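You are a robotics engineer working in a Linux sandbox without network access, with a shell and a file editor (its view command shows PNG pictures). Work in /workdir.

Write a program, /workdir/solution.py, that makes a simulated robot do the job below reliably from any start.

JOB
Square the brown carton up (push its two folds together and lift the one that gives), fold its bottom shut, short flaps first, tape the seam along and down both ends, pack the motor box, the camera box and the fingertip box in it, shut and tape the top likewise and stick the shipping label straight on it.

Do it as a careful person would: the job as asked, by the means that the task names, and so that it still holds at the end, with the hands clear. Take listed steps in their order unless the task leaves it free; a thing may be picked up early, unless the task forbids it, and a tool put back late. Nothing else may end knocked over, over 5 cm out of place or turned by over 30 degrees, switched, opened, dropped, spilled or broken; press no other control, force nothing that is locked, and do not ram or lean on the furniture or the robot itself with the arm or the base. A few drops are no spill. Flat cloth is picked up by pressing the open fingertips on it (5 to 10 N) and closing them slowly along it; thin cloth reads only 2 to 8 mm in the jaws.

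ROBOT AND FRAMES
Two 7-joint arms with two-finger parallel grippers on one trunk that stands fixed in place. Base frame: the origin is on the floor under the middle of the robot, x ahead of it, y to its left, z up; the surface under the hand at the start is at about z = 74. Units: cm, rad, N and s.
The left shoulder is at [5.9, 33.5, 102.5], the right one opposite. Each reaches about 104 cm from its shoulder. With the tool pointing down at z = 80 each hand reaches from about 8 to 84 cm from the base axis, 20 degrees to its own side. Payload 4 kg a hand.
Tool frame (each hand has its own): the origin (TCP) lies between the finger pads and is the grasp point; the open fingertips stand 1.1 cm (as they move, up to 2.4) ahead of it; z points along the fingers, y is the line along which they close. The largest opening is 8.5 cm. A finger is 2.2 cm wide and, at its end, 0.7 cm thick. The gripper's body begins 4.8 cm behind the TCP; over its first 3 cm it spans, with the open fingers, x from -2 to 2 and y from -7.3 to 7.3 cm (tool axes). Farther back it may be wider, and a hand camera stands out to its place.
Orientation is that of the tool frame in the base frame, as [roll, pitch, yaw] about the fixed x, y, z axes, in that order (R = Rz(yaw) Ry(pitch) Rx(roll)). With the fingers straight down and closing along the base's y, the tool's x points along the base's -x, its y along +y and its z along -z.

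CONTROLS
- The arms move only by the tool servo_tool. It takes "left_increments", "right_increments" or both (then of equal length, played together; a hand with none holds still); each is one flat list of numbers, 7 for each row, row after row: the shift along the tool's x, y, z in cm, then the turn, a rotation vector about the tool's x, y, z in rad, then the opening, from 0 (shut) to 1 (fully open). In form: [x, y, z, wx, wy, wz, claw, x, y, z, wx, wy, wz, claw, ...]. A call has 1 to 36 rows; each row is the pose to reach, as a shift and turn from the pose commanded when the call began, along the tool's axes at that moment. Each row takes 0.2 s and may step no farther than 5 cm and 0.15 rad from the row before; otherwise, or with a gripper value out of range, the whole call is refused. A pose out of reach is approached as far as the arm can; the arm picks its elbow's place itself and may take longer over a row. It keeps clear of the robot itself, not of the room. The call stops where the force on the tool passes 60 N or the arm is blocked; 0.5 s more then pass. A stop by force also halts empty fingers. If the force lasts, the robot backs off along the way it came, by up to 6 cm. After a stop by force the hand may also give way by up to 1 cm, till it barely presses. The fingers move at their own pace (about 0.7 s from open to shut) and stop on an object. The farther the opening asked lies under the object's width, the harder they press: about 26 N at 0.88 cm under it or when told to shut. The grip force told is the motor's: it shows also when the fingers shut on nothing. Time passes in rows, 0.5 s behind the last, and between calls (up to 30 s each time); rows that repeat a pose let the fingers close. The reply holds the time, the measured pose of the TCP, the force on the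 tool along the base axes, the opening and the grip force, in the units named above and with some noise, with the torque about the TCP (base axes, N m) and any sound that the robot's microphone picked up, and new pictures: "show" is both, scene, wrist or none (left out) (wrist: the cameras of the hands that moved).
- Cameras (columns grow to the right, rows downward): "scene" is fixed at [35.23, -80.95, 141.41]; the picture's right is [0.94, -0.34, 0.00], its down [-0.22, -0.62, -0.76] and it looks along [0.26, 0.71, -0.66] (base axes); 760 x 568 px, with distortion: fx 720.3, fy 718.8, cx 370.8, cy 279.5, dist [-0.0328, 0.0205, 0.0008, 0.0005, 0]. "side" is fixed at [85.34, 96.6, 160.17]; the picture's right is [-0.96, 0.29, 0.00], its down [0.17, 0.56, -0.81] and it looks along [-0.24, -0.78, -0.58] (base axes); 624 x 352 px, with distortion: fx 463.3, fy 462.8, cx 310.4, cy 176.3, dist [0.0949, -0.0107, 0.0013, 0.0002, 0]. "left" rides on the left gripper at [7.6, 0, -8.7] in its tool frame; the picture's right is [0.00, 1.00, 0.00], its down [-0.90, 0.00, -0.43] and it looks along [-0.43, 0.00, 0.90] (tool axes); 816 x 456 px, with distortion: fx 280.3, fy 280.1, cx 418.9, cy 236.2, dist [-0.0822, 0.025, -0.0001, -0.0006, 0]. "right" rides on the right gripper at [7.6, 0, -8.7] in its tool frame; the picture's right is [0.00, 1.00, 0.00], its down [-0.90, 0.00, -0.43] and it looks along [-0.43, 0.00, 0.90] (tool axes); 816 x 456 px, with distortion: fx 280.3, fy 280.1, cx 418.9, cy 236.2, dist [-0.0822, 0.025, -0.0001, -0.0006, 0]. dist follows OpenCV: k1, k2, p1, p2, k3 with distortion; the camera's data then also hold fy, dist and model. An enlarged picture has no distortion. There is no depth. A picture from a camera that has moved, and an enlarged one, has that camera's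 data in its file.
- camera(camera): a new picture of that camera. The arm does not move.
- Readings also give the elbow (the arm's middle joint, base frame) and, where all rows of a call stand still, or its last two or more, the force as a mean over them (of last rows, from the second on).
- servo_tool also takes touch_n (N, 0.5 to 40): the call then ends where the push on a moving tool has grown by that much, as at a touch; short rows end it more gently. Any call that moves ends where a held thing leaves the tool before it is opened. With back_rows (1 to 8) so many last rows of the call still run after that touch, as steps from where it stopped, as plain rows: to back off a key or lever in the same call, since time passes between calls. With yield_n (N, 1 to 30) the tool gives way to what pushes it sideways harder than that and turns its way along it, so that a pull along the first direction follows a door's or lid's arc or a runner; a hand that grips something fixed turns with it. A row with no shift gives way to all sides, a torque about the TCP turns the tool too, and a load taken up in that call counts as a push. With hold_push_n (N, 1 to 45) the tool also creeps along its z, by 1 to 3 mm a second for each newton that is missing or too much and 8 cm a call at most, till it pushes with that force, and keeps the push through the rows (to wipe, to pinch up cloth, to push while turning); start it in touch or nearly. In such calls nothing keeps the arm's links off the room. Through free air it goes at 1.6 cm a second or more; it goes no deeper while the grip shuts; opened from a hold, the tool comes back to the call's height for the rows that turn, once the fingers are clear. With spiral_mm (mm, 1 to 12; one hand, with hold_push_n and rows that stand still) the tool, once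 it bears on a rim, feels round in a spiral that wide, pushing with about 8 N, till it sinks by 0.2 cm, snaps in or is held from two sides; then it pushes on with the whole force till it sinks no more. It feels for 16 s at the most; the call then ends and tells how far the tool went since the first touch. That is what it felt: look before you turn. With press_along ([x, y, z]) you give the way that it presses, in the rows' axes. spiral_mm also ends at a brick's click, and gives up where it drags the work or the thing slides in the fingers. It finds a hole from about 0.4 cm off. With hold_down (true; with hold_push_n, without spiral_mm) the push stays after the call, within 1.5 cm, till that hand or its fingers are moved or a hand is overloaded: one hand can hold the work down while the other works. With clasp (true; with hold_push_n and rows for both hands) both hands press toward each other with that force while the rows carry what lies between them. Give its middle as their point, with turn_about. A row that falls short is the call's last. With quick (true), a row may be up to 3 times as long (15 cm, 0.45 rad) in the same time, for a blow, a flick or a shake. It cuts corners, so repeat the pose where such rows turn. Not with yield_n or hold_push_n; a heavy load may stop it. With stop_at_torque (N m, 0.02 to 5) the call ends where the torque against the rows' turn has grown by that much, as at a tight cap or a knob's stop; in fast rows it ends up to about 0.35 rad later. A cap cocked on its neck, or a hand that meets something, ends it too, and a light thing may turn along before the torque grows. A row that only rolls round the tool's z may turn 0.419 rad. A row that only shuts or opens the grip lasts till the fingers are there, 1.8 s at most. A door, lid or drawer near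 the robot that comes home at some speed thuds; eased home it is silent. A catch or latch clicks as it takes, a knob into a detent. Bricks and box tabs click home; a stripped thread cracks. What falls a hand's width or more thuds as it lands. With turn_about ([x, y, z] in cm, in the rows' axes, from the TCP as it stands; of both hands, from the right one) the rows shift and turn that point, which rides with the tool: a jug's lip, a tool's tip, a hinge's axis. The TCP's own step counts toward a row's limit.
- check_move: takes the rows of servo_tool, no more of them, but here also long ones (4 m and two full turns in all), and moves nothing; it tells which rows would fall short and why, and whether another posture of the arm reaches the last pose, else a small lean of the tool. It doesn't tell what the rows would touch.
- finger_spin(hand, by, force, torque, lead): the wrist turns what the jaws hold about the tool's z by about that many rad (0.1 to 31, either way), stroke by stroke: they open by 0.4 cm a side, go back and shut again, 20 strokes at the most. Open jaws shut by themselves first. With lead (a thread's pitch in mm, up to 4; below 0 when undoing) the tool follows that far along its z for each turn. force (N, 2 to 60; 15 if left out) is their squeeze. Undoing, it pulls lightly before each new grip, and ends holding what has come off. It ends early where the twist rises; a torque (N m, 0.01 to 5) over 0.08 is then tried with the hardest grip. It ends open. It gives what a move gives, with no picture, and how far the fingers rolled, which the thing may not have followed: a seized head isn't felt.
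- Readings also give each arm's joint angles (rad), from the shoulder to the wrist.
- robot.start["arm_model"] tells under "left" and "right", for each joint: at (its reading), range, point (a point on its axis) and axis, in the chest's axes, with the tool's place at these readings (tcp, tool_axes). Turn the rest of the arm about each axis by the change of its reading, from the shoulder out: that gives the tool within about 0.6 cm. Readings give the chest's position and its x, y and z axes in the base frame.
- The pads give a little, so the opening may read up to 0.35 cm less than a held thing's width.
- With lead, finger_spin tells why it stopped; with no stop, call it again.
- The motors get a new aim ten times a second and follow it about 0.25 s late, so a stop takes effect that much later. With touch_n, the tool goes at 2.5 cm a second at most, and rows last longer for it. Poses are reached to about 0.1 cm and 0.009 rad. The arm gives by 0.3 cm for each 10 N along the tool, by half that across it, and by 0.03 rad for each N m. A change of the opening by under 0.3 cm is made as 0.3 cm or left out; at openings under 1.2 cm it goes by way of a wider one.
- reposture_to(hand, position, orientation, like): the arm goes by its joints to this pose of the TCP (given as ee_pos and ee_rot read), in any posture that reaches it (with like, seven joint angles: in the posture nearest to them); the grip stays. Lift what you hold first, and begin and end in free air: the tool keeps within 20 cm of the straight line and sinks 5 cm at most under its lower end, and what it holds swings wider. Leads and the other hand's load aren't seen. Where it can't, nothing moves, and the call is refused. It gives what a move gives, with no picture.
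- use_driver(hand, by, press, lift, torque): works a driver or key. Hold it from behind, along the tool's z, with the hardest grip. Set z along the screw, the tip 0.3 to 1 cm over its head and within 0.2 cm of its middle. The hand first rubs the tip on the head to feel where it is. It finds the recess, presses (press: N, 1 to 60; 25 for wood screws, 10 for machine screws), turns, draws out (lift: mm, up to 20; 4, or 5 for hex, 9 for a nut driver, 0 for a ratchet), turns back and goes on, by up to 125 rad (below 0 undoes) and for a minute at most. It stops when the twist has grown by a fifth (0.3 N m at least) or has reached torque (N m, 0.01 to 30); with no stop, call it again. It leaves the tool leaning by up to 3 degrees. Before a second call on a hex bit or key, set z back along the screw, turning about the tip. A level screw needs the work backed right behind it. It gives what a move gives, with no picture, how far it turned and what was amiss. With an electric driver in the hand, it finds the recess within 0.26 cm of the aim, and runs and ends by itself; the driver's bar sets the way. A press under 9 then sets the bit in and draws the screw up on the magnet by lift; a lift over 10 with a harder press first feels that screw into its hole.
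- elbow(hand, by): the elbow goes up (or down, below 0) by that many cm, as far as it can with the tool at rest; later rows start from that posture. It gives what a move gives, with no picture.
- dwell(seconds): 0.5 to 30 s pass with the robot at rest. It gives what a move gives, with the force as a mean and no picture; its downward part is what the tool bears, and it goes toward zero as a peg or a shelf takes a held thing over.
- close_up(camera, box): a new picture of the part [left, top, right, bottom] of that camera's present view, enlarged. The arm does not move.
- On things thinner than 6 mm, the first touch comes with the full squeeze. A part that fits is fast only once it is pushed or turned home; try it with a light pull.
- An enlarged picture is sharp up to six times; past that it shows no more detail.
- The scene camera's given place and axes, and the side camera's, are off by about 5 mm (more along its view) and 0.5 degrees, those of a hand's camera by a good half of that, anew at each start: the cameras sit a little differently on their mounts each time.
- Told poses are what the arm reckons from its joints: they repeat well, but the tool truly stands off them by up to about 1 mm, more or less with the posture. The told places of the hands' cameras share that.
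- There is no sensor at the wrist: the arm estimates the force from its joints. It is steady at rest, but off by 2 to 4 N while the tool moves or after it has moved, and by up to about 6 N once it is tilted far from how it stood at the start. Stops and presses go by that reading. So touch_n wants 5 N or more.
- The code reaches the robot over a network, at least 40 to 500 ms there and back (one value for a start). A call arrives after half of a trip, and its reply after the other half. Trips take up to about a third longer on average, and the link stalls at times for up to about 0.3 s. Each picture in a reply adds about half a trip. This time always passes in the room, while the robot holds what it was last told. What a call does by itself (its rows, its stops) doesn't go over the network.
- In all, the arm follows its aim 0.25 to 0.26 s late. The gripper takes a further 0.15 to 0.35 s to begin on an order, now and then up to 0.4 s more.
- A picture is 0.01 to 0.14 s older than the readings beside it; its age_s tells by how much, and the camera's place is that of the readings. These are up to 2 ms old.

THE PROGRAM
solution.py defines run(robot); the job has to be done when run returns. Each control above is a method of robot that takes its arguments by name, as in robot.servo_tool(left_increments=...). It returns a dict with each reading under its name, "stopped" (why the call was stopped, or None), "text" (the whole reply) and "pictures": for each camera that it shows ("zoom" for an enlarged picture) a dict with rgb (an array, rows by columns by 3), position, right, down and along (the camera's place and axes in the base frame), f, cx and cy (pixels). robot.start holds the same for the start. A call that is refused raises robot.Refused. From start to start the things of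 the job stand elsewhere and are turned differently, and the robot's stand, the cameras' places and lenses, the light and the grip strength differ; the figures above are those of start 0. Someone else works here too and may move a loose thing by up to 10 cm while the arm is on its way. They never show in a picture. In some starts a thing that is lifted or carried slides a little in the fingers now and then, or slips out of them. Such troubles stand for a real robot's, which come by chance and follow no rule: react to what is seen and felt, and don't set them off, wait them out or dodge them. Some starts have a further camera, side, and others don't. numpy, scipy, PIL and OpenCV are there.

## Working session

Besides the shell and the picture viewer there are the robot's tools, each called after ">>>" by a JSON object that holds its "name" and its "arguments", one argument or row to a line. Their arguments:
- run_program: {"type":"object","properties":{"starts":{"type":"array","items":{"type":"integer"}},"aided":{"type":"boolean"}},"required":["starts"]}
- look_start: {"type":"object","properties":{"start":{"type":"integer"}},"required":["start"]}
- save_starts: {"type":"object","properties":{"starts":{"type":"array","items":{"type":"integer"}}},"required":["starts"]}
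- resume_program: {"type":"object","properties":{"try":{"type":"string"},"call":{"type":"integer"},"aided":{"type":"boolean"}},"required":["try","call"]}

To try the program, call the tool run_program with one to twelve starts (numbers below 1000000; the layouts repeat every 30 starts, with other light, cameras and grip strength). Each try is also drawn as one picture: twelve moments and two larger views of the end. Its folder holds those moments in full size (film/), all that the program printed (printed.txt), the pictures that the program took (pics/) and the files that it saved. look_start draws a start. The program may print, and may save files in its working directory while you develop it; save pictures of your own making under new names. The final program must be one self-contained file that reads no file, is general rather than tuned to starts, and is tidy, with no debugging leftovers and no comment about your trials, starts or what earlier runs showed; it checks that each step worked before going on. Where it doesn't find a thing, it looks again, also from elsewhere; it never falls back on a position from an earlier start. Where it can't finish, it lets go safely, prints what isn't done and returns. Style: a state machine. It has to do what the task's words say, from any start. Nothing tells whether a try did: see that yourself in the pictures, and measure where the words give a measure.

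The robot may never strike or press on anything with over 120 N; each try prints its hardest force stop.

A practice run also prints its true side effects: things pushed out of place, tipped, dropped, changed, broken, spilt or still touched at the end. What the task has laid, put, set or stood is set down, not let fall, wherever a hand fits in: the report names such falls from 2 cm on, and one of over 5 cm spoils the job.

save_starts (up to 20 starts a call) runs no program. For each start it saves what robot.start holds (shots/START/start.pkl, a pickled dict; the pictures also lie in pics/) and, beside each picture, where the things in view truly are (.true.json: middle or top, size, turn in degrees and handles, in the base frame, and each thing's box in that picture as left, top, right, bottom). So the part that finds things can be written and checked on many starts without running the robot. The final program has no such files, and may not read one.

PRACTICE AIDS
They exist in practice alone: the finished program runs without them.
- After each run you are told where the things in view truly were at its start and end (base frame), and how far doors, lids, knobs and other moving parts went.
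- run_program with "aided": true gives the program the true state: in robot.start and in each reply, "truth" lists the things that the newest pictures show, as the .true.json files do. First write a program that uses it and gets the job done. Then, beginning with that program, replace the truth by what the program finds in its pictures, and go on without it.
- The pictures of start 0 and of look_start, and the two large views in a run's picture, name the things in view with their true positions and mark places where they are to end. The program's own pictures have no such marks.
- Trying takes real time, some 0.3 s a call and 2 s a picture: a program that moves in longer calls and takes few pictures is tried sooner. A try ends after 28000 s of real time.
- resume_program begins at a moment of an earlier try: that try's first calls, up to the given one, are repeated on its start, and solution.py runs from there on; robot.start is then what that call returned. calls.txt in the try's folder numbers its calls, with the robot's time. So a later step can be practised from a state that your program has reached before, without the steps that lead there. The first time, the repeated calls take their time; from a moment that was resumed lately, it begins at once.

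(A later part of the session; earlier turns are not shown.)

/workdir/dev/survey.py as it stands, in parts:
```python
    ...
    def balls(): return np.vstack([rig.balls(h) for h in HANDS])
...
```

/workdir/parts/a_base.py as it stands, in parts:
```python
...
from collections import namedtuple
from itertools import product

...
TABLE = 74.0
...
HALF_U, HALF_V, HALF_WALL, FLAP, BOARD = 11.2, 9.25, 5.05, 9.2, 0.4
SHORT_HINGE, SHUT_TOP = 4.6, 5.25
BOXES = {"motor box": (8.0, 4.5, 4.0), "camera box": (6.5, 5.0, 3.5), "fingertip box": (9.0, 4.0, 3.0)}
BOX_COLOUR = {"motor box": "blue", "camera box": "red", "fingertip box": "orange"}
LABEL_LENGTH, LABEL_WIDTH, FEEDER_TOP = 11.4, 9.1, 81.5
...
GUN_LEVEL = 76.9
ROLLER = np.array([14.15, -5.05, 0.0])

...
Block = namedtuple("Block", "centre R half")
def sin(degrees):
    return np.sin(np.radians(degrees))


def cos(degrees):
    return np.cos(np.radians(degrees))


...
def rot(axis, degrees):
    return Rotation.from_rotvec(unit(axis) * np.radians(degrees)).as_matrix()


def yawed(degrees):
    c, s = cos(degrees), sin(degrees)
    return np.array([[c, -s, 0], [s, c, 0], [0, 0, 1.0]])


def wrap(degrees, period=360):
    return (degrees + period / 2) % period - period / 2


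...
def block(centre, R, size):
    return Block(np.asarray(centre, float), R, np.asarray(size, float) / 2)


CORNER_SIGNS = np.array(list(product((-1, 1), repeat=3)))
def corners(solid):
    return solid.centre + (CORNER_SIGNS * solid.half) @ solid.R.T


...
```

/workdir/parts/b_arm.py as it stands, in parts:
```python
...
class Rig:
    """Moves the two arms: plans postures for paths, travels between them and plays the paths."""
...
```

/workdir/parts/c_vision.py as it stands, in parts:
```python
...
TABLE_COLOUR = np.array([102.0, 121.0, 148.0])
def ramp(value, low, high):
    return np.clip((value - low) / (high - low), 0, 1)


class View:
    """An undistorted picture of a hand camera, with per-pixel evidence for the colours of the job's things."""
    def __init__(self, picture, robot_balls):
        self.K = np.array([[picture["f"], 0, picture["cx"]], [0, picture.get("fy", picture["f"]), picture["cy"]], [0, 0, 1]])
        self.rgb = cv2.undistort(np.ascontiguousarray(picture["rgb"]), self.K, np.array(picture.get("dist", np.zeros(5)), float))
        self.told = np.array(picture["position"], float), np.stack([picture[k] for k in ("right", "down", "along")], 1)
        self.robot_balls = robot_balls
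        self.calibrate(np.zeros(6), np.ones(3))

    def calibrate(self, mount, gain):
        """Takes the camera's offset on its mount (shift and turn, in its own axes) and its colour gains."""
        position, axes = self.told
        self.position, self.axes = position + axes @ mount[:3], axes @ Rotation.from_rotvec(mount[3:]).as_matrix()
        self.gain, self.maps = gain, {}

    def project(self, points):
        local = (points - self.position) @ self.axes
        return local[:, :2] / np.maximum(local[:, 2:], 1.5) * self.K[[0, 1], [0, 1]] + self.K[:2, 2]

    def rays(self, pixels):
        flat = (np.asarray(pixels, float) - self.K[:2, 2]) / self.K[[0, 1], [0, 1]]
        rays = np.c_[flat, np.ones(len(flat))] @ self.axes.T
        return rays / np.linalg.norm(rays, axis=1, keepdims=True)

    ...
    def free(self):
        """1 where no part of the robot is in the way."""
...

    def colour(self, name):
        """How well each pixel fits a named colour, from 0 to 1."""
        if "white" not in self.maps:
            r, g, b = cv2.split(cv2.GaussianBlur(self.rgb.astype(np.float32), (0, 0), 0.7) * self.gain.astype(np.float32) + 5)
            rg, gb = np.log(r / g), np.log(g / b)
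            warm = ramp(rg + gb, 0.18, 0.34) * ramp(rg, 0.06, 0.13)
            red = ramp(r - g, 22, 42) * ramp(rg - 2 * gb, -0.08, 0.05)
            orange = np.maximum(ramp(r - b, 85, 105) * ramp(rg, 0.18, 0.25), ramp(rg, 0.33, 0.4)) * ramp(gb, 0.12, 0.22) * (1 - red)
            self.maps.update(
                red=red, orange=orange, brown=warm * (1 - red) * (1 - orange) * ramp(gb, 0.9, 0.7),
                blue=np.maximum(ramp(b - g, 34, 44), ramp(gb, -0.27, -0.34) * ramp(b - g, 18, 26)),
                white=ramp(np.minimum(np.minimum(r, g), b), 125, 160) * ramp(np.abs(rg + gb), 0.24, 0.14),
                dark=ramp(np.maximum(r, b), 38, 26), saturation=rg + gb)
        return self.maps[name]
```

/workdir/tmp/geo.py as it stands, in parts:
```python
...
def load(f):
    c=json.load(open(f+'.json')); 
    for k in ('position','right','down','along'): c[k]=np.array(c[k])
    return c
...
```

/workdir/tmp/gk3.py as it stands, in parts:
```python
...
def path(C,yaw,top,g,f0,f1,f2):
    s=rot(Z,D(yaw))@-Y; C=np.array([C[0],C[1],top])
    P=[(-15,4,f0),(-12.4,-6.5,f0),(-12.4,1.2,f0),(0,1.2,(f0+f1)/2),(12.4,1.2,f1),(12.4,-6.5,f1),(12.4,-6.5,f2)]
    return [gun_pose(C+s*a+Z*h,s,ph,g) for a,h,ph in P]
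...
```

View /workdir/tmp/m.png

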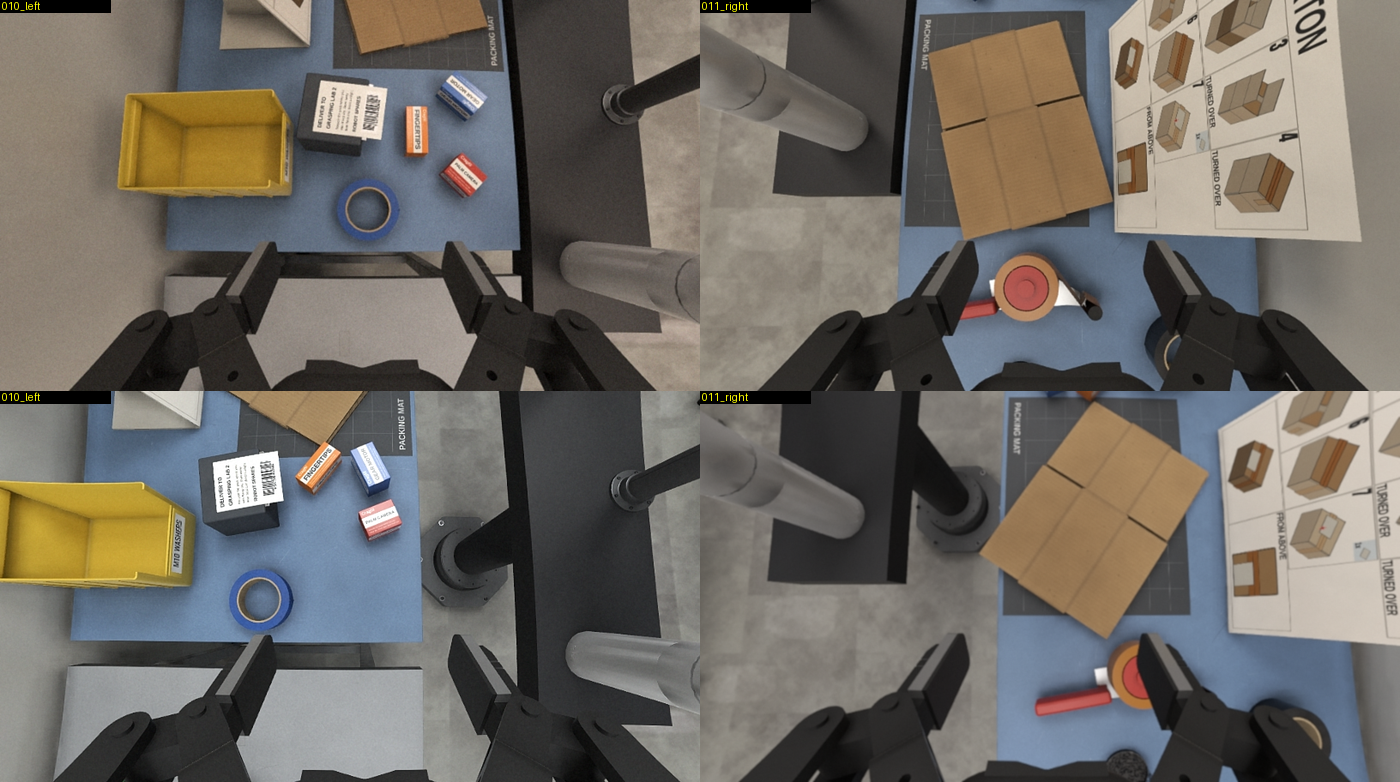

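```bash
cd /workdir
python3 - <<'EOF'
import re
s=open('/workdir/parts/c_vision.py').read()
s=s[:s.index('    def colour(self, name):')]
s+='''    def colour(self, names):
        """How well each pixel fits one of some named colours, from 0 to 1."""
        if "white" not in self.maps:
            r, g, b = cv2.split(cv2.GaussianBlur(self.rgb.astype(np.float32), (0, 0), 0.7) * self.gain.astype(np.float32) + 5)
            rg, gb = np.log(r / g), np.log(g / b)
            warm = ramp(rg + gb, 0.18, 0.34) * ramp(rg, 0.06, 0.13)
            red = ramp(r - g, 22, 42) * ramp(rg - 2 * gb, -0.08, 0.05)
            orange = np.maximum(ramp(r - b, 85, 105) * ramp(rg, 0.18, 0.25), ramp(rg, 0.33, 0.4)) * ramp(gb, 0.12, 0.22) * (1 - red)
            blue = np.maximum(ramp(b - g, 34, 44), ramp(gb, -0.27, -0.34) * ramp(b - g, 18, 26))
            self.maps.update(
                red=red, orange=orange, brown=warm * (1 - red) * (1 - orange) * ramp(gb, 0.9, 0.7), blue=blue,
                white=ramp(np.minimum(np.minimum(r, g), b), 125, 160) * ramp(np.abs(rg + gb), 0.24, 0.14),
                table=ramp(rg + gb, -0.16, -0.26) * (1 - blue), black=ramp(np.maximum(r, b), 70, 50), warmth=rg + gb)
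        if names not in self.maps:
            self.maps[names] = np.minimum(sum(self.maps[name] for name in names.split()), 1)
        return self.maps[names]

    def sample(self, image, points):
        """The values of a map at points in space; NaN where they are out of sight."""
        pixels = self.project(points).astype(np.float32)
        pixels[(points - self.position) @ self.axes[:, 2] < 2] = -9
        padded = np.pad(pixels, ((0, -len(pixels) % 256), (0, 0))).reshape(-1, 256, 2)
        masked = np.where(self.free(), image, np.nan).astype(np.float32)
        return cv2.remap(masked, padded, None, cv2.INTER_LINEAR, borderValue=np.nan).ravel()[:len(points)]

    def painted(self, parts, window):
        """An image of a window (left, top, right, bottom) with each part's number, from 1 on, where it shows."""
        image = np.zeros((window[3] - window[1], window[2] - window[0]), np.uint8)
        for number, outlines in enumerate(parts, 1):
            for outline in outlines:
                cv2.fillConvexPoly(image, cv2.convexHull((np.clip(outline - window[:2], -3000, 3000) * 16).astype(np.int32)), number, shift=4)
        return image

    def outlines(self, solids):
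        """The pixels of the corners of those convex solids (n, corners, 3) that lie ahead."""
        ahead = ((solids - self.position) @ self.axes[:, 2]).max(1) > 2
        return self.project(solids.reshape(-1, 3)).reshape(len(solids), -1, 2)[ahead]

    def unhidden(self, blocks):
        """1 where neither the robot nor one of the blocks is in the picture."""
        if not blocks:
            return self.free()
        solids = np.array([corners(solid) for solid in blocks])
        return self.free() * (self.painted([self.outlines(solids)], np.array([0, 0, *self.rgb.shape[1::-1]])) == 0)


def colour_gain(views):
    """The gains that give the bench its usual colour in a camera's pictures."""
    pixels = np.vstack([view.rgb[::4, ::4].reshape(-1, 3) for view in views]).astype(float)
    bench = pixels[(pixels[:, 2] > 1.2 * pixels[:, 0]) & (pixels[:, 2] > 60)]
    return TABLE_COLOUR / np.median(bench, 0) if len(bench) > 200 else np.ones(3)


def find_mounts(views):
    """Each hand camera's offset on its mount, from features seen in several pictures; views is {hand: views}."""
    detector, matcher = cv2.SIFT_create(contrastThreshold=0.015, enable_precise_upscale=True), cv2.BFMatcher()
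    seen = [(HANDS.index(hand), view, *detector.detectAndCompute(cv2.cvtColor(view.rgb, cv2.COLOR_RGB2GRAY), view.free()))
            for hand in HANDS for view in views[hand]]
    pairs = []
    for first, second in combinations([item for item in seen if len(item[2]) > 1], 2):
        matches = [best for best, rival in matcher.knnMatch(first[3], second[3], 2) if best.distance < 0.8 * rival.distance]
        if matches and np.linalg.norm(first[1].position - second[1].position) > 5:
            pairs.append([(first[0], first[1], np.array([first[2][match.queryIdx].pt for match in matches])),
                          (second[0], second[1], np.array([second[2][match.trainIdx].pt for match in matches]))])

    def crossings(mounts, pair):
        for camera, view, _ in pair:
            view.place(mounts[6 * camera:6 * camera + 6])
        (a, along_a), (b, along_b) = ((view.position, view.rays(pixels)) for _, view, pixels in pair)
        normal = np.cross(along_a, along_b)
        size = np.maximum(np.linalg.norm(normal, axis=1), 1e-6)
        depth = np.einsum("ij,ij->i", np.cross(b - a, along_b), normal) / size ** 2
        return normal @ (b - a) / size, a + along_a * depth[:, None]

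    def misses(mounts):
        prior = mounts / np.tile([0.3] * 3 + [0.005] * 3, 2)
        return np.concatenate([crossings(mounts, pair)[0] / 0.15 for pair in pairs] + [prior] * 2)

    mounts = np.zeros(12)
    for tolerance in (1.5, 0.45):
        for pair in pairs:
            miss, point = crossings(mounts, pair)
            good = (np.abs(miss) < tolerance) & (point[:, 2] > TABLE - 2) & (point[:, 2] < TABLE + 28) & (np.abs(point[:, 0] - 50) < 45)
            pair[:] = [(camera, view, pixels[good]) for camera, view, pixels in pair]
        mounts = least_squares(misses, mounts, loss="soft_l1", x_scale=np.tile([1] * 3 + [0.02] * 3, 2)).x
    return {hand: mounts[6 * camera:6 * camera + 6] for camera, hand in enumerate(HANDS)}


# A shape is a list of parts, painted in their order: (colours, convex solids as an array of corners).
Place = namedtuple("Place", "x y yaw")
GRID = 0.5
GRID_X, GRID_Y = np.arange(10, 95, GRID), np.arange(-95, 55, GRID)


def from_above(views, colours, level):
    """A map of a level over the bench: how well each spot fits the colours, by the views that show it."""
    x, y = np.meshgrid(GRID_X, GRID_Y)
    points = np.c_[x.ravel(), y.ravel(), np.full(x.size, level)]
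    samples = np.array([view.sample(view.colour(colours), points) for view in views])
    return (np.nansum(samples, 0) / (np.isfinite(samples).sum(0) + 0.3)).reshape(x.shape).astype(np.float32)


def search(views, level, patches, yaws):
    """The place where a flat pattern fits best; patches are (colours, weight, outline in the thing's own x, y)."""
    maps = {colours: from_above(views, colours, level) for colours, _, _ in patches}
    half = int(max(np.linalg.norm(outline, axis=1).max() for _, _, outline in patches) / GRID) + 1
    best = None
    for yaw in yaws:
        score = 0
        for colours, weight, outline in patches:
            kernel = np.zeros((2 * half + 1,) * 2, np.float32)
            cv2.fillConvexPoly(kernel, ((outline @ yawed(yaw)[:2, :2].T / GRID + half) * 16).astype(np.int32), 1, shift=4)
            score = score + weight * cv2.filter2D(maps[colours], -1, kernel / kernel.sum(), borderType=cv2.BORDER_CONSTANT)
        row, column = np.unravel_index(score.argmax(), score.shape)
        if best is None or score[row, column] > best[0]:
            best = score[row, column], Place(GRID_X[column], GRID_Y[row], float(yaw))
    return best[1]


def rectangle(length, width, x=0.0, y=0.0):
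    return np.array([[1, 1], [-1, 1], [-1, -1], [1, -1]]) * [length / 2, width / 2] + [x, y]


def disc(radius, x=0.0, y=0.0):
    angles = np.arange(0, 360, 20)
    return np.c_[x + radius * cos(angles), y + radius * sin(angles)]


def prism(outline, low, high):
    return np.vstack([np.c_[outline, np.full(len(outline), level)] for level in (low, high)])


def placed(shape, origin, R):
    return [(colours, np.asarray(solids) @ R.T + origin) for colours, solids in shape]


class Match:
    """Compares shapes with pictures: a pixel counts for a shape if it has the colour expected, else against it."""

    def __init__(self, views, shape_of, hiding=()):
        self.views, self.shape_of = views, shape_of
        self.masks, self.weights = [view.unhidden(list(hiding)) for view in views], {}

    def tally(self, state):
        """The sum of the pixels' votes, and the number of pixels that voted."""
        shape, votes, voters = self.shape_of(state), 0.0, 0.0
        for k, view in enumerate(self.views):
            parts = [view.outlines(solids) for _, solids in shape]
            pixels = np.vstack([part.reshape(-1, 2) for part in parts] + [np.zeros((0, 2))])
            if not len(pixels):
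                continue
            size = view.rgb.shape[1::-1]
            window = np.r_[np.clip(pixels.min(0) - 1, 0, size), np.clip(pixels.max(0) + 2, 0, size)].astype(int)
            if window[2] > window[0] and window[3] > window[1]:
                image, crop = view.painted(parts, window), np.s_[window[1]:window[3], window[0]:window[2]]
                for number, (colours, _) in enumerate(shape, 1):
                    if (k, colours) not in self.weights:
                        self.weights[k, colours] = ((2 * view.colour(colours) - 1) * self.masks[k]).astype(np.float32)
                    inside = (image == number).view(np.uint8)
                    votes += cv2.mean(self.weights[k, colours][crop], inside)[0] * cv2.countNonZero(inside)
                    voters += cv2.countNonZero(inside & self.masks[k][crop])
        return votes, voters

    def agreement(self, state):
        """The share of the shape's visible pixels that have the colours expected; 0 if hardly any are visible."""
        votes, voters = self.tally(state)
        return 0.5 + 0.5 * votes / voters if voters > 150 else 0.0

    def fit(self, state, steps, halvings=5, hold=0.0):
        """Climbs from a state to the best one near by; steps is {field: first step}. Leaving costs `hold` votes a step."""
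        fields, first = list(steps), np.array(list(steps.values()), float)
        origin = np.array([getattr(state, field) for field in fields], float)

        def moved(by):
            return state._replace(**dict(zip(fields, origin + by * first)))

        def worth(by):
            return self.tally(moved(by))[0] - hold * np.abs(by).sum()

        at = np.zeros(len(fields))
        best = worth(at)
        for size in 0.5 ** np.arange(halvings + 1):
            for _ in range(8):
                before = at
                for step in np.eye(len(fields)) * size:
                    for sign in (1, -1):
                        value = worth(at + sign * step)
                        if value > best:
                            at, best = at + sign * step, value
                            break
                if at is before:
                    break
                value = worth(2 * at - before)
                if value > best:
                    at, best = 2 * at - before, value
        return moved(at)
'''
s=s.replace('''        self.calibrate(np.zeros(6), np.ones(3))

    def calibrate(self, mount, gain):
        """Takes the camera's offset on its mount (shift and turn, in its own axes) and its colour gains."""
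        position, axes = self.told
        self.position, self.axes = position + axes @ mount[:3], axes @ Rotation.from_rotvec(mount[3:]).as_matrix()
        self.gain, self.maps = gain, {}
''','''        self.calibrate(np.zeros(6), np.ones(3))

    def place(self, mount):
        """Takes the camera's offset on its mount: a shift and a turn, in its own axes."""
        position, axes = self.told
        self.position, self.axes = position + axes @ mount[:3], axes @ Rotation.from_rotvec(mount[3:]).as_matrix()

    def calibrate(self, mount, gain):
        self.place(mount)
        self.gain, self.maps = gain, {}
''')
open('/workdir/parts/c_vision.py','w').write(s)
a=open('/workdir/parts/a_base.py').read().replace('from itertools import product','from itertools import combinations, product')
open('/workdir/parts/a_base.py','w').write(a)
EOF
cat > dev/load.py <<'EOF'
import pickle,json,glob,re,sys,time,os
for f in sorted(glob.glob('/workdir/parts/[a-z]_*.py')): exec(compile(open(f).read(),f,'exec'))
sys.path.insert(0,'/workdir/tmp')
def pic(path):
    d=json.load(open(path[:-4]+'.json')); d['rgb']=cv2.imread(path)[:,:,::-1].copy(); return d
def start_of(s): return pickle.load(open(f'/workdir/shots/{s}/start.pkl','rb'))
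def truth(s):
    T={}
    for f in glob.glob(f'/workdir/shots/{s%30}/pics/*.true.json'):
        for t in json.load(open(f))['things']: T[t['name']]=t
    return T
def survey037(s):
    class R_: start=start_of(s)
    rig=Rig(R_); d=f'/workdir/runs/037_start{s}'
    Q=[np.array(re.findall(r'\[(.*?)\]',l)[1].split(),float) for l in open(d+'/printed.txt') if l.startswith(('left','right'))]
    B=[np.vstack([rig.balls(h) for h in HANDS])]+[np.vstack([rig.arms['left'].balls(Q[k],1.),rig.arms['right'].balls(Q[k+1],1.)]) for k in (0,2)]
    return {h:[View(pic(p),b) for p,b in zip(sorted(glob.glob(d+f'/pics/*_{h}.png')),B)] for h in HANDS}
EOF
cat > tmp/t1.py <<'EOF'
exec(open('/workdir/dev/load.py').read())
for s in (0,1,2,4,6,7,16,23):
    V=survey037(s); t=time.time()
    m=find_mounts(V)
    print(s,round(time.time()-t,1),*[(np.round(m[h][:3],2),np.round(np.degrees(m[h][3:]),2)) for h in HANDS])
EOF
python3 tmp/t1.py
```

```text
0 1.4 (array([ 0.25,  0.12, -0.11]), array([0.37, 0.21, 0.05])) (array([ 0.36,  0.45, -0.15]), array([ 0.24, -0.02, -0.14]))
1 1.6 (array([0.02, 0.04, 0.25]), array([-0.05, -0.24,  0.19])) (array([ 0.03, -0.01,  0.34]), array([ 0.08, -0.13,  0.3 ]))
2 1.1 (array([-0.27, -0.18,  0.78]), array([ 0.39,  0.11, -0.01])) (array([ 0.01, -0.33,  0.12]), array([0.22, 0.48, 0.06]))
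4 1.0 (array([-0.2 , -0.05, -0.48]), array([ 0.21,  0.18, -0.01])) (array([-0.04, -0.02,  0.37]), array([-0.35,  0.33,  0.04]))
6 1.6 (array([ 0.07,  0.04, -0.22]), array([-0.05, -0.02, -0.02])) (array([0.46, 0.27, 0.05]), array([-0.14,  0.15,  0.11]))
7 1.3 (array([-0.4 ,  0.15, -0.1 ]), array([ 0.27, -0.08, -0.2 ])) (array([-0.1 ,  0.11,  0.14]), array([ 0.01,  0.03, -0.24]))
16 1.3 (array([-0.1 ,  0.05,  0.19]), array([ 0.08, -0.  ,  0.05])) (array([0.24, 0.2 , 0.14]), array([-0.13,  0.16,  0.05]))
23 1.4 (array([-0.19, -0.09,  0.69]), array([-0.38, -0.06,  0.08])) (array([ 0.35, -0.07,  0.35]), array([-0.32,  0.06, -0.  ]))
```

```bash
cd /workdir && cat > tmp/t2.py <<'EOF'
exec(open('/workdir/dev/load.py').read())
def ortho(view,c,yaw,z,L,W,px=20):
    x,y=np.meshgrid(np.arange(-L,L,1/px),np.arange(W,-W,-1/px))
    P=np.c_[x.ravel(),y.ravel(),np.zeros(x.size)]@yawed(yaw).T+[c[0],c[1],z]
    uv=view.project(P).astype(np.float32).reshape(*x.shape,2)
    im=cv2.remap(view.rgb,uv,None,cv2.INTER_CUBIC)
    for k in range(-int(L),int(L)+1):
        cv2.line(im,(int((k+L)*px),0),(int((k+L)*px),12 if k%5==0 else 5),(255,255,0))
    for k in range(-int(W),int(W)+1):
        cv2.line(im,(0,int((W-k)*px)),(12 if k%5==0 else 5,int((W-k)*px)),(255,255,0))
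    return im
s=1;V=survey037(s);m=find_mounts(V);T=truth(s)
for h in HANDS:
    for v in V[h]: v.calibrate(m[h],colour_gain(V[h]))
a=np.hstack([ortho(V['left'][2],T[n]['centre'],T[n]['yaw'],74+BOXES[n][2],6,7,25) for n in BOXES]+[ortho(V['left'][2],T['shipping label']['centre'],T['shipping label']['yaw']+90,81.5,10,7,25)])
g=T['red tape gun']
b=np.hstack([ortho(V['right'][k],g['centre'],10,79.3,17.5,8,20) for k in (1,2)])
cv2.imwrite('/workdir/tmp/a.png',np.vstack([a,b])[:,:,::-1]); print(g,T['leaflet'],T['shipping label'],T['label feeder'])
EOF
python3 tmp/t2.py
```

```text
{'name': 'red tape gun', 'centre': [40.9, -64.6, 76.9], 'size': [30.7, 12.5, 5.8], 'yaw': 10.0, 'tilt': 0, 'foot_top_z': [74.0, 79.8], 'handles': [[32.0, -67.9, 76.9]], 'box': [-28, 133, 12, 235]} {'name': 'leaflet', 'centre': [69.9, -33.0, 87.3], 'size': [42.0, 19.3, 26.5], 'yaw': -90.0, 'tilt': 0, 'foot_top_z': [74.0, 100.5], 'box': [-47, 247, 328, 473]} {'name': 'shipping label', 'centre': [51.6, 5.5, 81.5], 'size': [9.1, 11.4, 0.0], 'yaw': -98.0, 'tilt': 0, 'foot_top_z': [81.4, 81.6], 'box': [369, 169, 443, 254]} {'name': 'label feeder', 'centre': [54.1, 5.1, 77.7], 'size': [12.0, 11.8, 7.5], 'yaw': -98.0, 'tilt': 0, 'foot_top_z': [74.0, 81.5], 'box': [358, 179, 449, 269]}
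```

View /workdir/tmp/a.png

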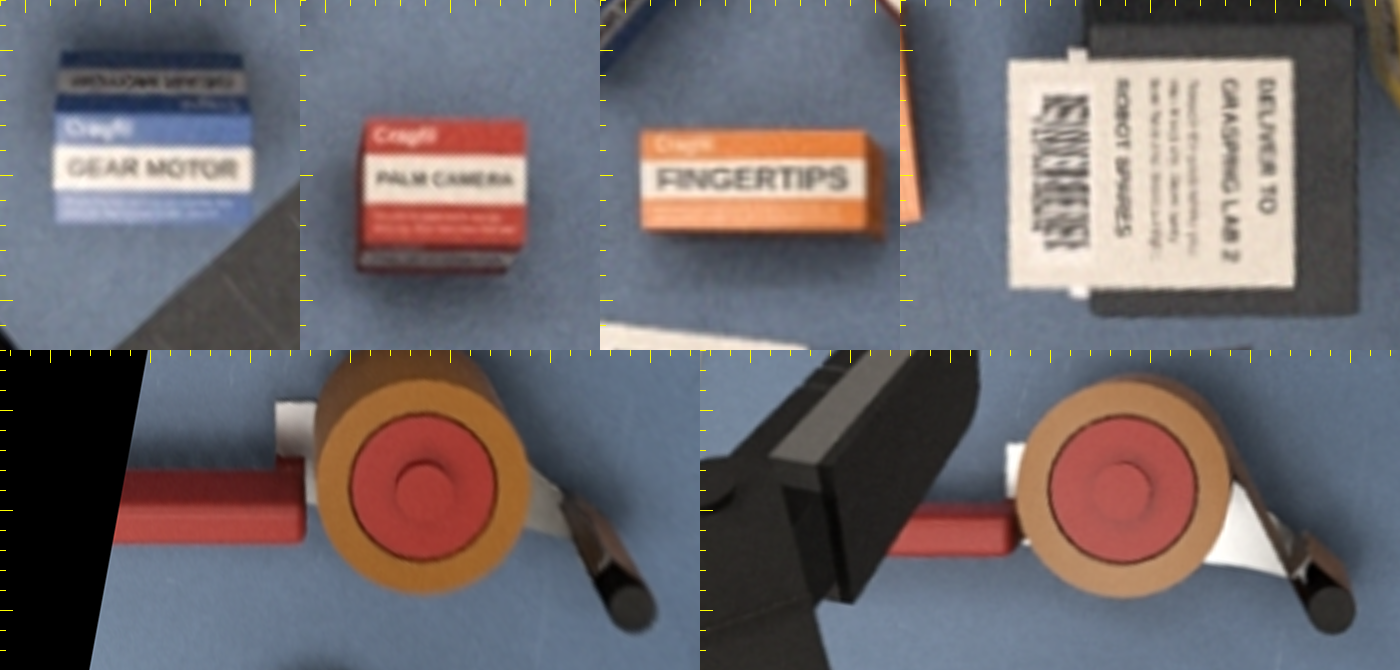

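```bash
cd /workdir && cat > tmp/t3.py <<'EOF'
exec(open('/workdir/dev/load.py').read())
G=namedtuple('G','rx ry rr rz hr x0 x1 hy hw z0 z1')
for s in (0,1,4,7,16,23):
    V=survey037(s);m=find_mounts(V);T=truth(s)
    for h in HANDS:
        for v in V[h]: v.calibrate(m[h],colour_gain(V[h]))
    c=np.array(re.search(r'red tape gun middle \[(.*?)\]',os.popen(f'grep -h "red tape gun" /dev/null').read() or 'red tape gun middle [%s]'%{0:'55.9,-54.6,76.9',1:'40.9,-64.6,76.9',4:'45.9,-49.6,76.9',7:'60.9,-59.6,76.9',16:'45.9,-54.6,76.9',23:'60.9,-64.6,76.9'}[s]).group(1).split(','),float)
    def shape(g):
        return placed([('red',[prism(rectangle(g.x1-g.x0,g.hw,(g.x0+g.x1)/2,g.hy),g.z0,g.z1)]),('orange brown',[prism(disc(g.rr,g.rx,g.ry),-2.4,g.rz)]),('red',[prism(disc(g.hr,g.rx,g.ry),g.rz,g.rz)])],c,yawed(10))
    M=Match(V['right'],shape); g=G(3.4,1,5.4,2.4,3.6,-15.3,-2.5,-1.7,2,-2,2)
    t=time.time(); g=M.fit(g,{f:.4 for f in G._fields},4); print(s,np.round(g,2),round(M.agreement(g),2),round(time.time()-t,1))
EOF
python3 tmp/t3.py
```

```text
0 [  3.65   0.98   5.3    2.4    3.6  -15.1   -2.45  -1.78   1.85  -1.45
   1.35] 0.98 0.4
1 [  3.6    1.02   5.35   2.2    3.6  -16.25  -2.4   -1.3    1.45  -1.42
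   2.  ] 0.98 0.3
4 [  3.55   0.95   5.35   2.42   3.6  -15.2   -2.45  -1.8    1.85  -1.45
   1.32] 0.98 0.3
7 [  3.75   1.05   5.35   2.28   3.52 -14.9   -2.28  -1.7    1.85  -1.6
   1.23] 0.96 0.3
16 [  3.75   0.85   5.35   2.45   3.6  -15.    -2.35  -1.85   1.95  -1.27
   1.38] 0.98 0.3
23 [  3.78   1.     5.32   2.35   3.58 -15.    -2.3   -1.72   1.55  -1.6
   1.5 ] 0.98 0.2
```

```bash
cd /workdir && python3 - <<'EOF'
s=open('/workdir/parts/c_vision.py').read()
s=s.replace('''table=ramp(rg + gb, -0.16, -0.26) * (1 - blue), black=ramp(np.maximum(r, b), 70, 50), warmth=rg + gb)''',
'''table=ramp(rg + gb, -0.16, -0.26) * (1 - blue), grey=0.5 * ramp(np.abs(rg + gb), 0.2, 0.12), warmth=rg + gb)''')
s=s.replace('''"""How well each pixel fits one of some named colours, from 0 to 1."""''','''"""How well each pixel fits one of some named colours, from 0 to 1; grey never counts more than half."""''')
s=s.replace('''    def sample(self, image, points):''','''    def sample(self, image, points, hiding=()):''')
s=s.replace('masked = np.where(self.free(), image, np.nan)','masked = np.where(self.unhidden(hiding), image, np.nan)')
s=s.replace('view.unhidden(list(hiding))','view.unhidden(hiding)')
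s=s.replace('def from_above(views, colours, level):','def from_above(views, colours, level, hiding=()):').replace('view.sample(view.colour(colours), points) for','view.sample(view.colour(colours), points, hiding) for')
s=s.replace('def search(views, level, patches, yaws):','def search(views, level, patches, yaws, hiding=()):').replace('from_above(views, colours, level) for colours, _, _ in patches}','from_above(views, colours, level, hiding) for colours in {patch[0] for patch in patches}}')
s=s.replace('''"""The place where a flat pattern fits best; patches are (colours, weight, outline in the thing's own x, y)."""''','''"""The best score and place of a flat pattern; patches are (colours, weight, outline in the thing's own x, y)."""''')
s=s.replace('    return best[1]\n\n\ndef rectangle','    return best\n\n\ndef rectangle')
open('/workdir/parts/c_vision.py','w').write(s)
EOF
cat > parts/d_things.py <<'EOF'


# ------------------------------------------------------------------------------------------------ things

class Carton(namedtuple("Carton", "x y yaw roll skew short near far sealed")):
    """The carton on the bench. It rolls about u: 0 lying with its bottom to the robot, 90 bottom up, 270 top up.

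    skew is the angle between its walls. short, near and far are the angles, from straight to shut at 90,
    of the flaps at the end being worked on: the bottom, or the top once the bottom is sealed.
    """

    @property
    def u(self):
        return yawed(self.yaw)[:, 1]

    @property
    def v(self):
        return yawed(self.yaw)[:, 0]

    @property
    def centre(self):
        return np.array([self.x, self.y, self.boards()[0][:4, 2].mean()])

    def at(self, u=0.0, v=0.0, up=0.0):
        return self.centre + self.u * u + self.v * v + Z * up

    def boards(self):
        """Centres, axes and half sizes of the four walls and eight flaps."""
        rise = sin(self.skew)
        half_u, half_v, slant = HALF_U - 0.2 * (1 - rise), HALF_V - 0.15 * (1 - rise), Z * rise - Y * cos(self.skew)
        across = Y * rise + Z * cos(self.skew)
        middles = np.array([-slant * half_v, slant * half_v, Y * half_u, -Y * half_u])
        along, outward = np.array([Y, Y, slant, slant]), np.array([-Z, Z, across, -across])
        worked = np.array([self.far, self.near, self.short, self.short] if self.sealed else [self.near, self.far, self.short, self.short])
        centres, axes = [middles], [np.stack([np.tile(X, (4, 1)), along, outward], 2)]
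        halves = [[(HALF_WALL, half + BOARD / 2 * rise, BOARD / 2) for half in (half_u, half_u, half_v, half_v)]]
        for end, angles in ((-X, np.full(4, 90) if self.sealed else worked), (X, worked if self.sealed else np.zeros(4))):
            c, s = cos(angles)[:, None], sin(angles)[:, None]
            flap = end * c - outward * s
            centres.append(middles + end * np.array([[HALF_WALL], [HALF_WALL], [SHORT_HINGE], [SHORT_HINGE]]) + flap * FLAP / 2)
            axes.append(np.stack([flap, along, outward * c + end * s], 2))
            halves.append([(FLAP / 2, half, BOARD / 2) for half in (LONG_HALF, LONG_HALF, SHORT_HALF, SHORT_HALF)])
        R = yawed(self.yaw) @ rot(Y, self.roll)
        centres, axes, halves = np.vstack(centres) @ R.T, R @ np.vstack(axes), np.vstack(halves)
        lowest = (centres[:, 2] - (np.abs(axes[:, 2]) * halves).sum(1)).min()
        return centres + [self.x, self.y, TABLE - lowest], axes, halves

    def blocks(self):
        return [Block(*board) for board in zip(*self.boards())]

    def solids(self):
        centres, axes, halves = self.boards()
        return centres[:, None] + (CORNER_SIGNS * halves[:, None]) @ axes.transpose(0, 2, 1)

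    def bounds(self):
        """One block round all of it."""
        points = self.solids().reshape(-1, 3) @ yawed(self.yaw)
        return block(yawed(self.yaw) @ (points.min(0) + points.max(0)) / 2, yawed(self.yaw), np.ptp(points, axis=0))

    def shape(self):
        return [("brown orange", self.solids())]


def frame_of(place, level):
    return np.array([place.x, place.y, level]), yawed(place.yaw)


def box_shape(name):
    return [(BOX_COLOUR[name] + " white grey", [CORNER_SIGNS * np.array(BOXES[name]) / 2])]


GUN_SHAPE = [("red", [prism(rectangle(12.8, 2.0, -8.8, -1.75), -1.5, 1.5)]),
             ("orange brown", [prism(disc(5.4, *ROLL), -2.4, 2.4)]),
             ("red", [prism(disc(3.65, *ROLL), 2.4, 2.4)])]
LABEL_SHAPE = [("white grey", [prism(rectangle(LABEL_LENGTH, LABEL_WIDTH), 0, 0)])]

# For each thing on the bench: the height of its own origin, its shape, and the blocks (centre, size) that cover it.
Kind = namedtuple("Kind", "level shape blocks")
KINDS = {name: Kind(TABLE + size[2] / 2, box_shape(name), [((0, 0, 0), size)]) for name, size in BOXES.items()}
KINDS["gun"] = Kind(GUN_LEVEL, GUN_SHAPE, [((*ROLL, 0), (10.4, 10.4, 5.8)), ((-8.8, -1.75, 0), (12.8, 2, 3)), ((12, -3, 0), (7, 6.5, 5.4))])
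KINDS["label"] = Kind(FEEDER_TOP, LABEL_SHAPE, [((0, 0, 0), (LABEL_LENGTH, LABEL_WIDTH, 0.1))])
KINDS["feeder"] = Kind(FEEDER_TOP, None, [((2.9, 0, -3.75), (11.4, 11.8, 7.5))])
KINDS["tape roll"] = Kind(TABLE + 1.25, None, [((0, 0, 0), (10.6, 7, 2.5)), ((0, 0, 0), (7, 10.6, 2.5))])


def blocks_of(name, place):
    origin, R = frame_of(place, KINDS[name].level)
    return [block(origin + R @ np.array(centre), R, size) for centre, size in KINDS[name].blocks]


def match_of(name, views, hiding=()):
    return Match(views, lambda place: placed(KINDS[name].shape, *frame_of(place, KINDS[name].level)), hiding)


def refine(name, views, place, hiding=(), hold=0.0):
    """The best place of a thing near a given one, or None if the pictures do not show it there."""
    match = match_of(name, views, hiding)
    place = match.fit(place, {"x": 0.8, "y": 0.8, "yaw": 6}, 4, hold)
    return place if match.agreement(place) > 0.78 else None


def find(name, views, hiding=()):
    """Searches the bench for a box, the gun or the label; None if it is not seen."""
    if name == "gun":
        level, yaws = GUN_LEVEL + 2, range(0, 360, 10)
        patches = [("red", 2, disc(3.4, *ROLL)), ("orange brown", 1.5, disc(5.4, *ROLL)), ("red", 1, rectangle(12, 2, -8.8, -1.75))]
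    elif name == "label":
        level, yaws = FEEDER_TOP, range(-85, 90, 5)
        patches = [("white", 2, rectangle(LABEL_LENGTH, LABEL_WIDTH)), ("white brown", -2.4, rectangle(LABEL_LENGTH + 5, LABEL_WIDTH + 5))]
    else:
        (length, width, height), colour = BOXES[name], BOX_COLOUR[name]
        level, yaws = TABLE + height, range(0, 180, 10)
        patches = [(colour, 2, rectangle(length, width)), (colour + " white", 1, rectangle(length, width)),
                   ("white", 1, rectangle(length, 0.35 * width)), (colour + " white", -2.5, rectangle(length + 3, width + 3)),
                   (colour, -1, rectangle(length, 0.35 * width))]
    score, place = search(views, level, patches, yaws, hiding)
    return refine(name, views, place, hiding) if score > 0.3 else None


def find_tape_roll(views):
    score, place = search(views, TABLE + 2, [("blue", 2.4, disc(5.6)), ("blue", -1.4, disc(3.4)), ("blue white", -1, disc(8))], [0])
    return place if score > 0.3 else None


def find_flat_carton(views, hiding):
    size = 2 * (HALF_WALL + FLAP), 2 * (HALF_U + HALF_V)
    _, place = search(views, TABLE + 1, [("brown", 1, rectangle(*size))], range(-80, 90, 10), hiding)
    match = Match(views, Carton.shape, hiding)
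    carton = match.fit(Carton(*place, 0, FLAT, 0, 0, 0, False), {"x": 1, "y": 1, "yaw": 4})
    return carton if match.agreement(carton) > 0.85 else None


def find_bench(views):
    """The bench's front edge, and the blocks that stand for the leaflet and for everything round the bench."""
    patches = [("white", 1, rectangle(4, 42, 2)), ("table", 0.5, rectangle(3, 50, -1.5)), ("white", -1, rectangle(3, 50, -1.5)),
               ("table", 0.25, rectangle(4, 5, 2, 23.5)), ("table", 0.25, rectangle(4, 5, 2, -23.5))]
    score, leaflet = search(views, TABLE, patches, range(-10, 11, 5))
    covered = from_above(views, "table", TABLE)[np.abs(GRID_Y - leaflet.y) < 55].mean(0)
    if score < 0.6 or covered.max() < 0.2:
        return None
    front, (foot, R) = GRID_X[np.argmax(covered > 0.2)], frame_of(leaflet, TABLE)
    low = [((foot[0] + 33, 0), (60, 300)), ((front + 40, foot[1] + 106), (80, 80)), ((front + 40, foot[1] - 84), (80, 80))]
    return Bench(front, foot, [block(foot + R @ [5.4, 0, 13.1], R @ rot(Y, 20), (1.2, 42, 28.4)),
                               block((foot[0] + 54, 0, 120), np.eye(3), (60, 300, 120)), MAST,
                               *(block((*centre, TABLE + 6), np.eye(3), (*size, 13)) for centre, size in low)])


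Bench = namedtuple("Bench", "front leaflet blocks")
MAST = block((-4.5, 0, 125), np.eye(3), (7, 7, 110))
EOF
python3 - <<'EOF'
a=open('/workdir/parts/a_base.py').read()
a=a.replace("SHORT_HINGE, SHUT_TOP = 4.6, 5.25\n","SHORT_HINGE, SHUT_TOP, LONG_HALF, SHORT_HALF, FLAT = 4.6, 5.25, 10.3, 8.6, 3.0\n")
a=a.replace("ROLLER = np.array([14.15, -5.05, 0.0])","ROLL, ROLLER = (3.65, 1.0), np.array([14.15, -5.05, 0.0])")
open('/workdir/parts/a_base.py','w').write(a)
EOF
cat > tmp/t4.py <<'EOF'
exec(open('/workdir/dev/load.py').read())
GUN={0:(55.9,-54.6),1:(40.9,-64.6),2:(55.9,-54.6),6:(55.9,-69.6),4:(45.9,-49.6),7:(60.9,-59.6),16:(45.9,-54.6),23:(60.9,-64.6)}
def err(p,c,yaw,per): return 'None' if p is None else '%5.2f %5.2f %4.1f'%(p.x-c[0],p.y-c[1],wrap(p.yaw-yaw,per))
for s in (0,1,2,4,6,7,16,23):
    V=survey037(s);m=find_mounts(V);T=truth(s); t=time.time()
    for h in HANDS:
        for v in V[h]: v.calibrate(m[h],colour_gain(V[h]))
    A=V['left']+V['right']; g=GUN[s]
    b=find_bench(A); out=['%2d'%s,'bench',np.round([b.front-g[0],*(b.leaflet[:2]-g)],1)]
    gun=find('gun',A); out+=['gun',err(gun,g,10,360)]
    lab=find('label',A); L=T['shipping label']; out+=['lab',err(lab,L['centre'],L['yaw']+90,360)]
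    hid=blocks_of('gun',gun)+blocks_of('feeder',lab)+blocks_of('label',lab); P={}
    for n in BOXES: P[n]=find(n,A,hid); out+=[n[:3],err(P[n],T[n]['centre'],T[n]['yaw'],180)]
    r=find_tape_roll(A); out+=['roll',r and np.round([r.x-g[0],r.y-g[1]],1)]
    c=find_flat_carton(A,hid+sum([blocks_of(n,P[n]) for n in BOXES if P[n]],[])); C=T['brown carton']
    out+=['cart',err(Place(*(c.at(9.1)[:2]),c.yaw),C['centre'],C['yaw']+90,360),round(time.time()-t,1)]
    print(*out)
EOF
python3 tmp/t4.py
```

```text
 0 bench [-39.4  24.6  34.6] gun  0.05 -0.05  0.0 lab  0.20  0.00 -0.1 mot  0.15  0.20  1.2 cam  0.20  0.15  0.5 fin None roll [ 8.1 87.1] cart  0.18  0.08 -0.4 2.3
 1 bench [-22.4  19.1  31.1] gun -0.05  0.10 -1.0 lab -0.05 -0.05  0.2 mot -0.10 -0.10  1.6 cam  0.15 -0.10 -0.8 fin  0.05 -0.10 -1.2 roll [ 7.6 86.6] cart -0.05  0.12  0.5 2.2
 2 bench [-21.9  24.6  34.6] gun  0.05  0.30 -0.4 lab -0.20  0.05  0.0 mot  0.05 -0.20  0.8 cam  0.10 -0.15  0.8 fin None roll [ 7.6 86.6] cart  0.02  0.07  0.5 2.6
 4 bench [-22.4  25.1  33.1] gun -0.05 -0.05 -0.4 lab  0.00 -0.10  1.0 mot None cam  0.00 -0.15  0.2 fin None roll [ 7.6 86.6] cart -0.00 -0.06 -0.5 2.1
 6 bench [-21.9  22.6  30.6] gun  0.00  0.10 -0.6 lab -0.10  0.05 -0.5 mot  0.00  0.10 -1.5 cam  0.10  0.05 -0.9 fin None roll [ 7.6 86.6] cart -0.00  0.26  0.2 2.1
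 7 bench [-21.9  19.1  22.1] gun  0.15  0.15 -0.6 lab -0.10  0.10  0.2 mot None cam  0.10  0.00  0.5 fin None roll [ 7.6 86.6] cart  0.08  0.07 -0.4 2.4
16 bench [-21.9  23.6  33.6] gun  0.10 -0.10  0.0 lab  0.05 -0.05 -0.1 mot -0.10 -0.10 -0.5 cam  0.00  0.00 -1.2 fin None roll [ 7.6 86.6] cart  0.05 -0.00  0.2 2.3
23 bench [-22.4  22.1  28.6] gun  0.15  0.05  0.1 lab -0.10  0.10  0.2 mot None cam  0.00 -0.05  0.6 fin None roll [ 7.6 86.6] cart  0.10  0.04  0.1 2.1
```

```bash
cd /workdir && cat > tmp/t5.py <<'EOF'
exec(open('/workdir/dev/load.py').read())
rows=[]
for s in (0,4,7):
    V=survey037(s);m=find_mounts(V)
    for h in HANDS:
        for v in V[h]: v.calibrate(m[h],colour_gain(V[h]))
    row=[]
    for v in (V['left'][1],V['left'][2]):
        im=sum(v.colour(n)[...,None]*np.array(c) for n,c in dict(red=(255,0,0),orange=(255,160,0),brown=(110,70,20),blue=(0,0,255),white=(255,255,255),table=(0,110,110),grey=(120,0,120)).items())
        im=np.clip(im,0,255)*(0.3+0.7*v.free()[...,None])
        row+=[v.rgb[:330,130:680],im[:330,130:680].astype(np.uint8)]
    rows.append(np.hstack(row))
cv2.imwrite('/workdir/tmp/a.png',cv2.resize(np.vstack(rows)[:,:,::-1],None,fx=.8,fy=.8,interpolation=cv2.INTER_AREA))
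EOF
python3 tmp/t5.py
```

```text
(no output)
```

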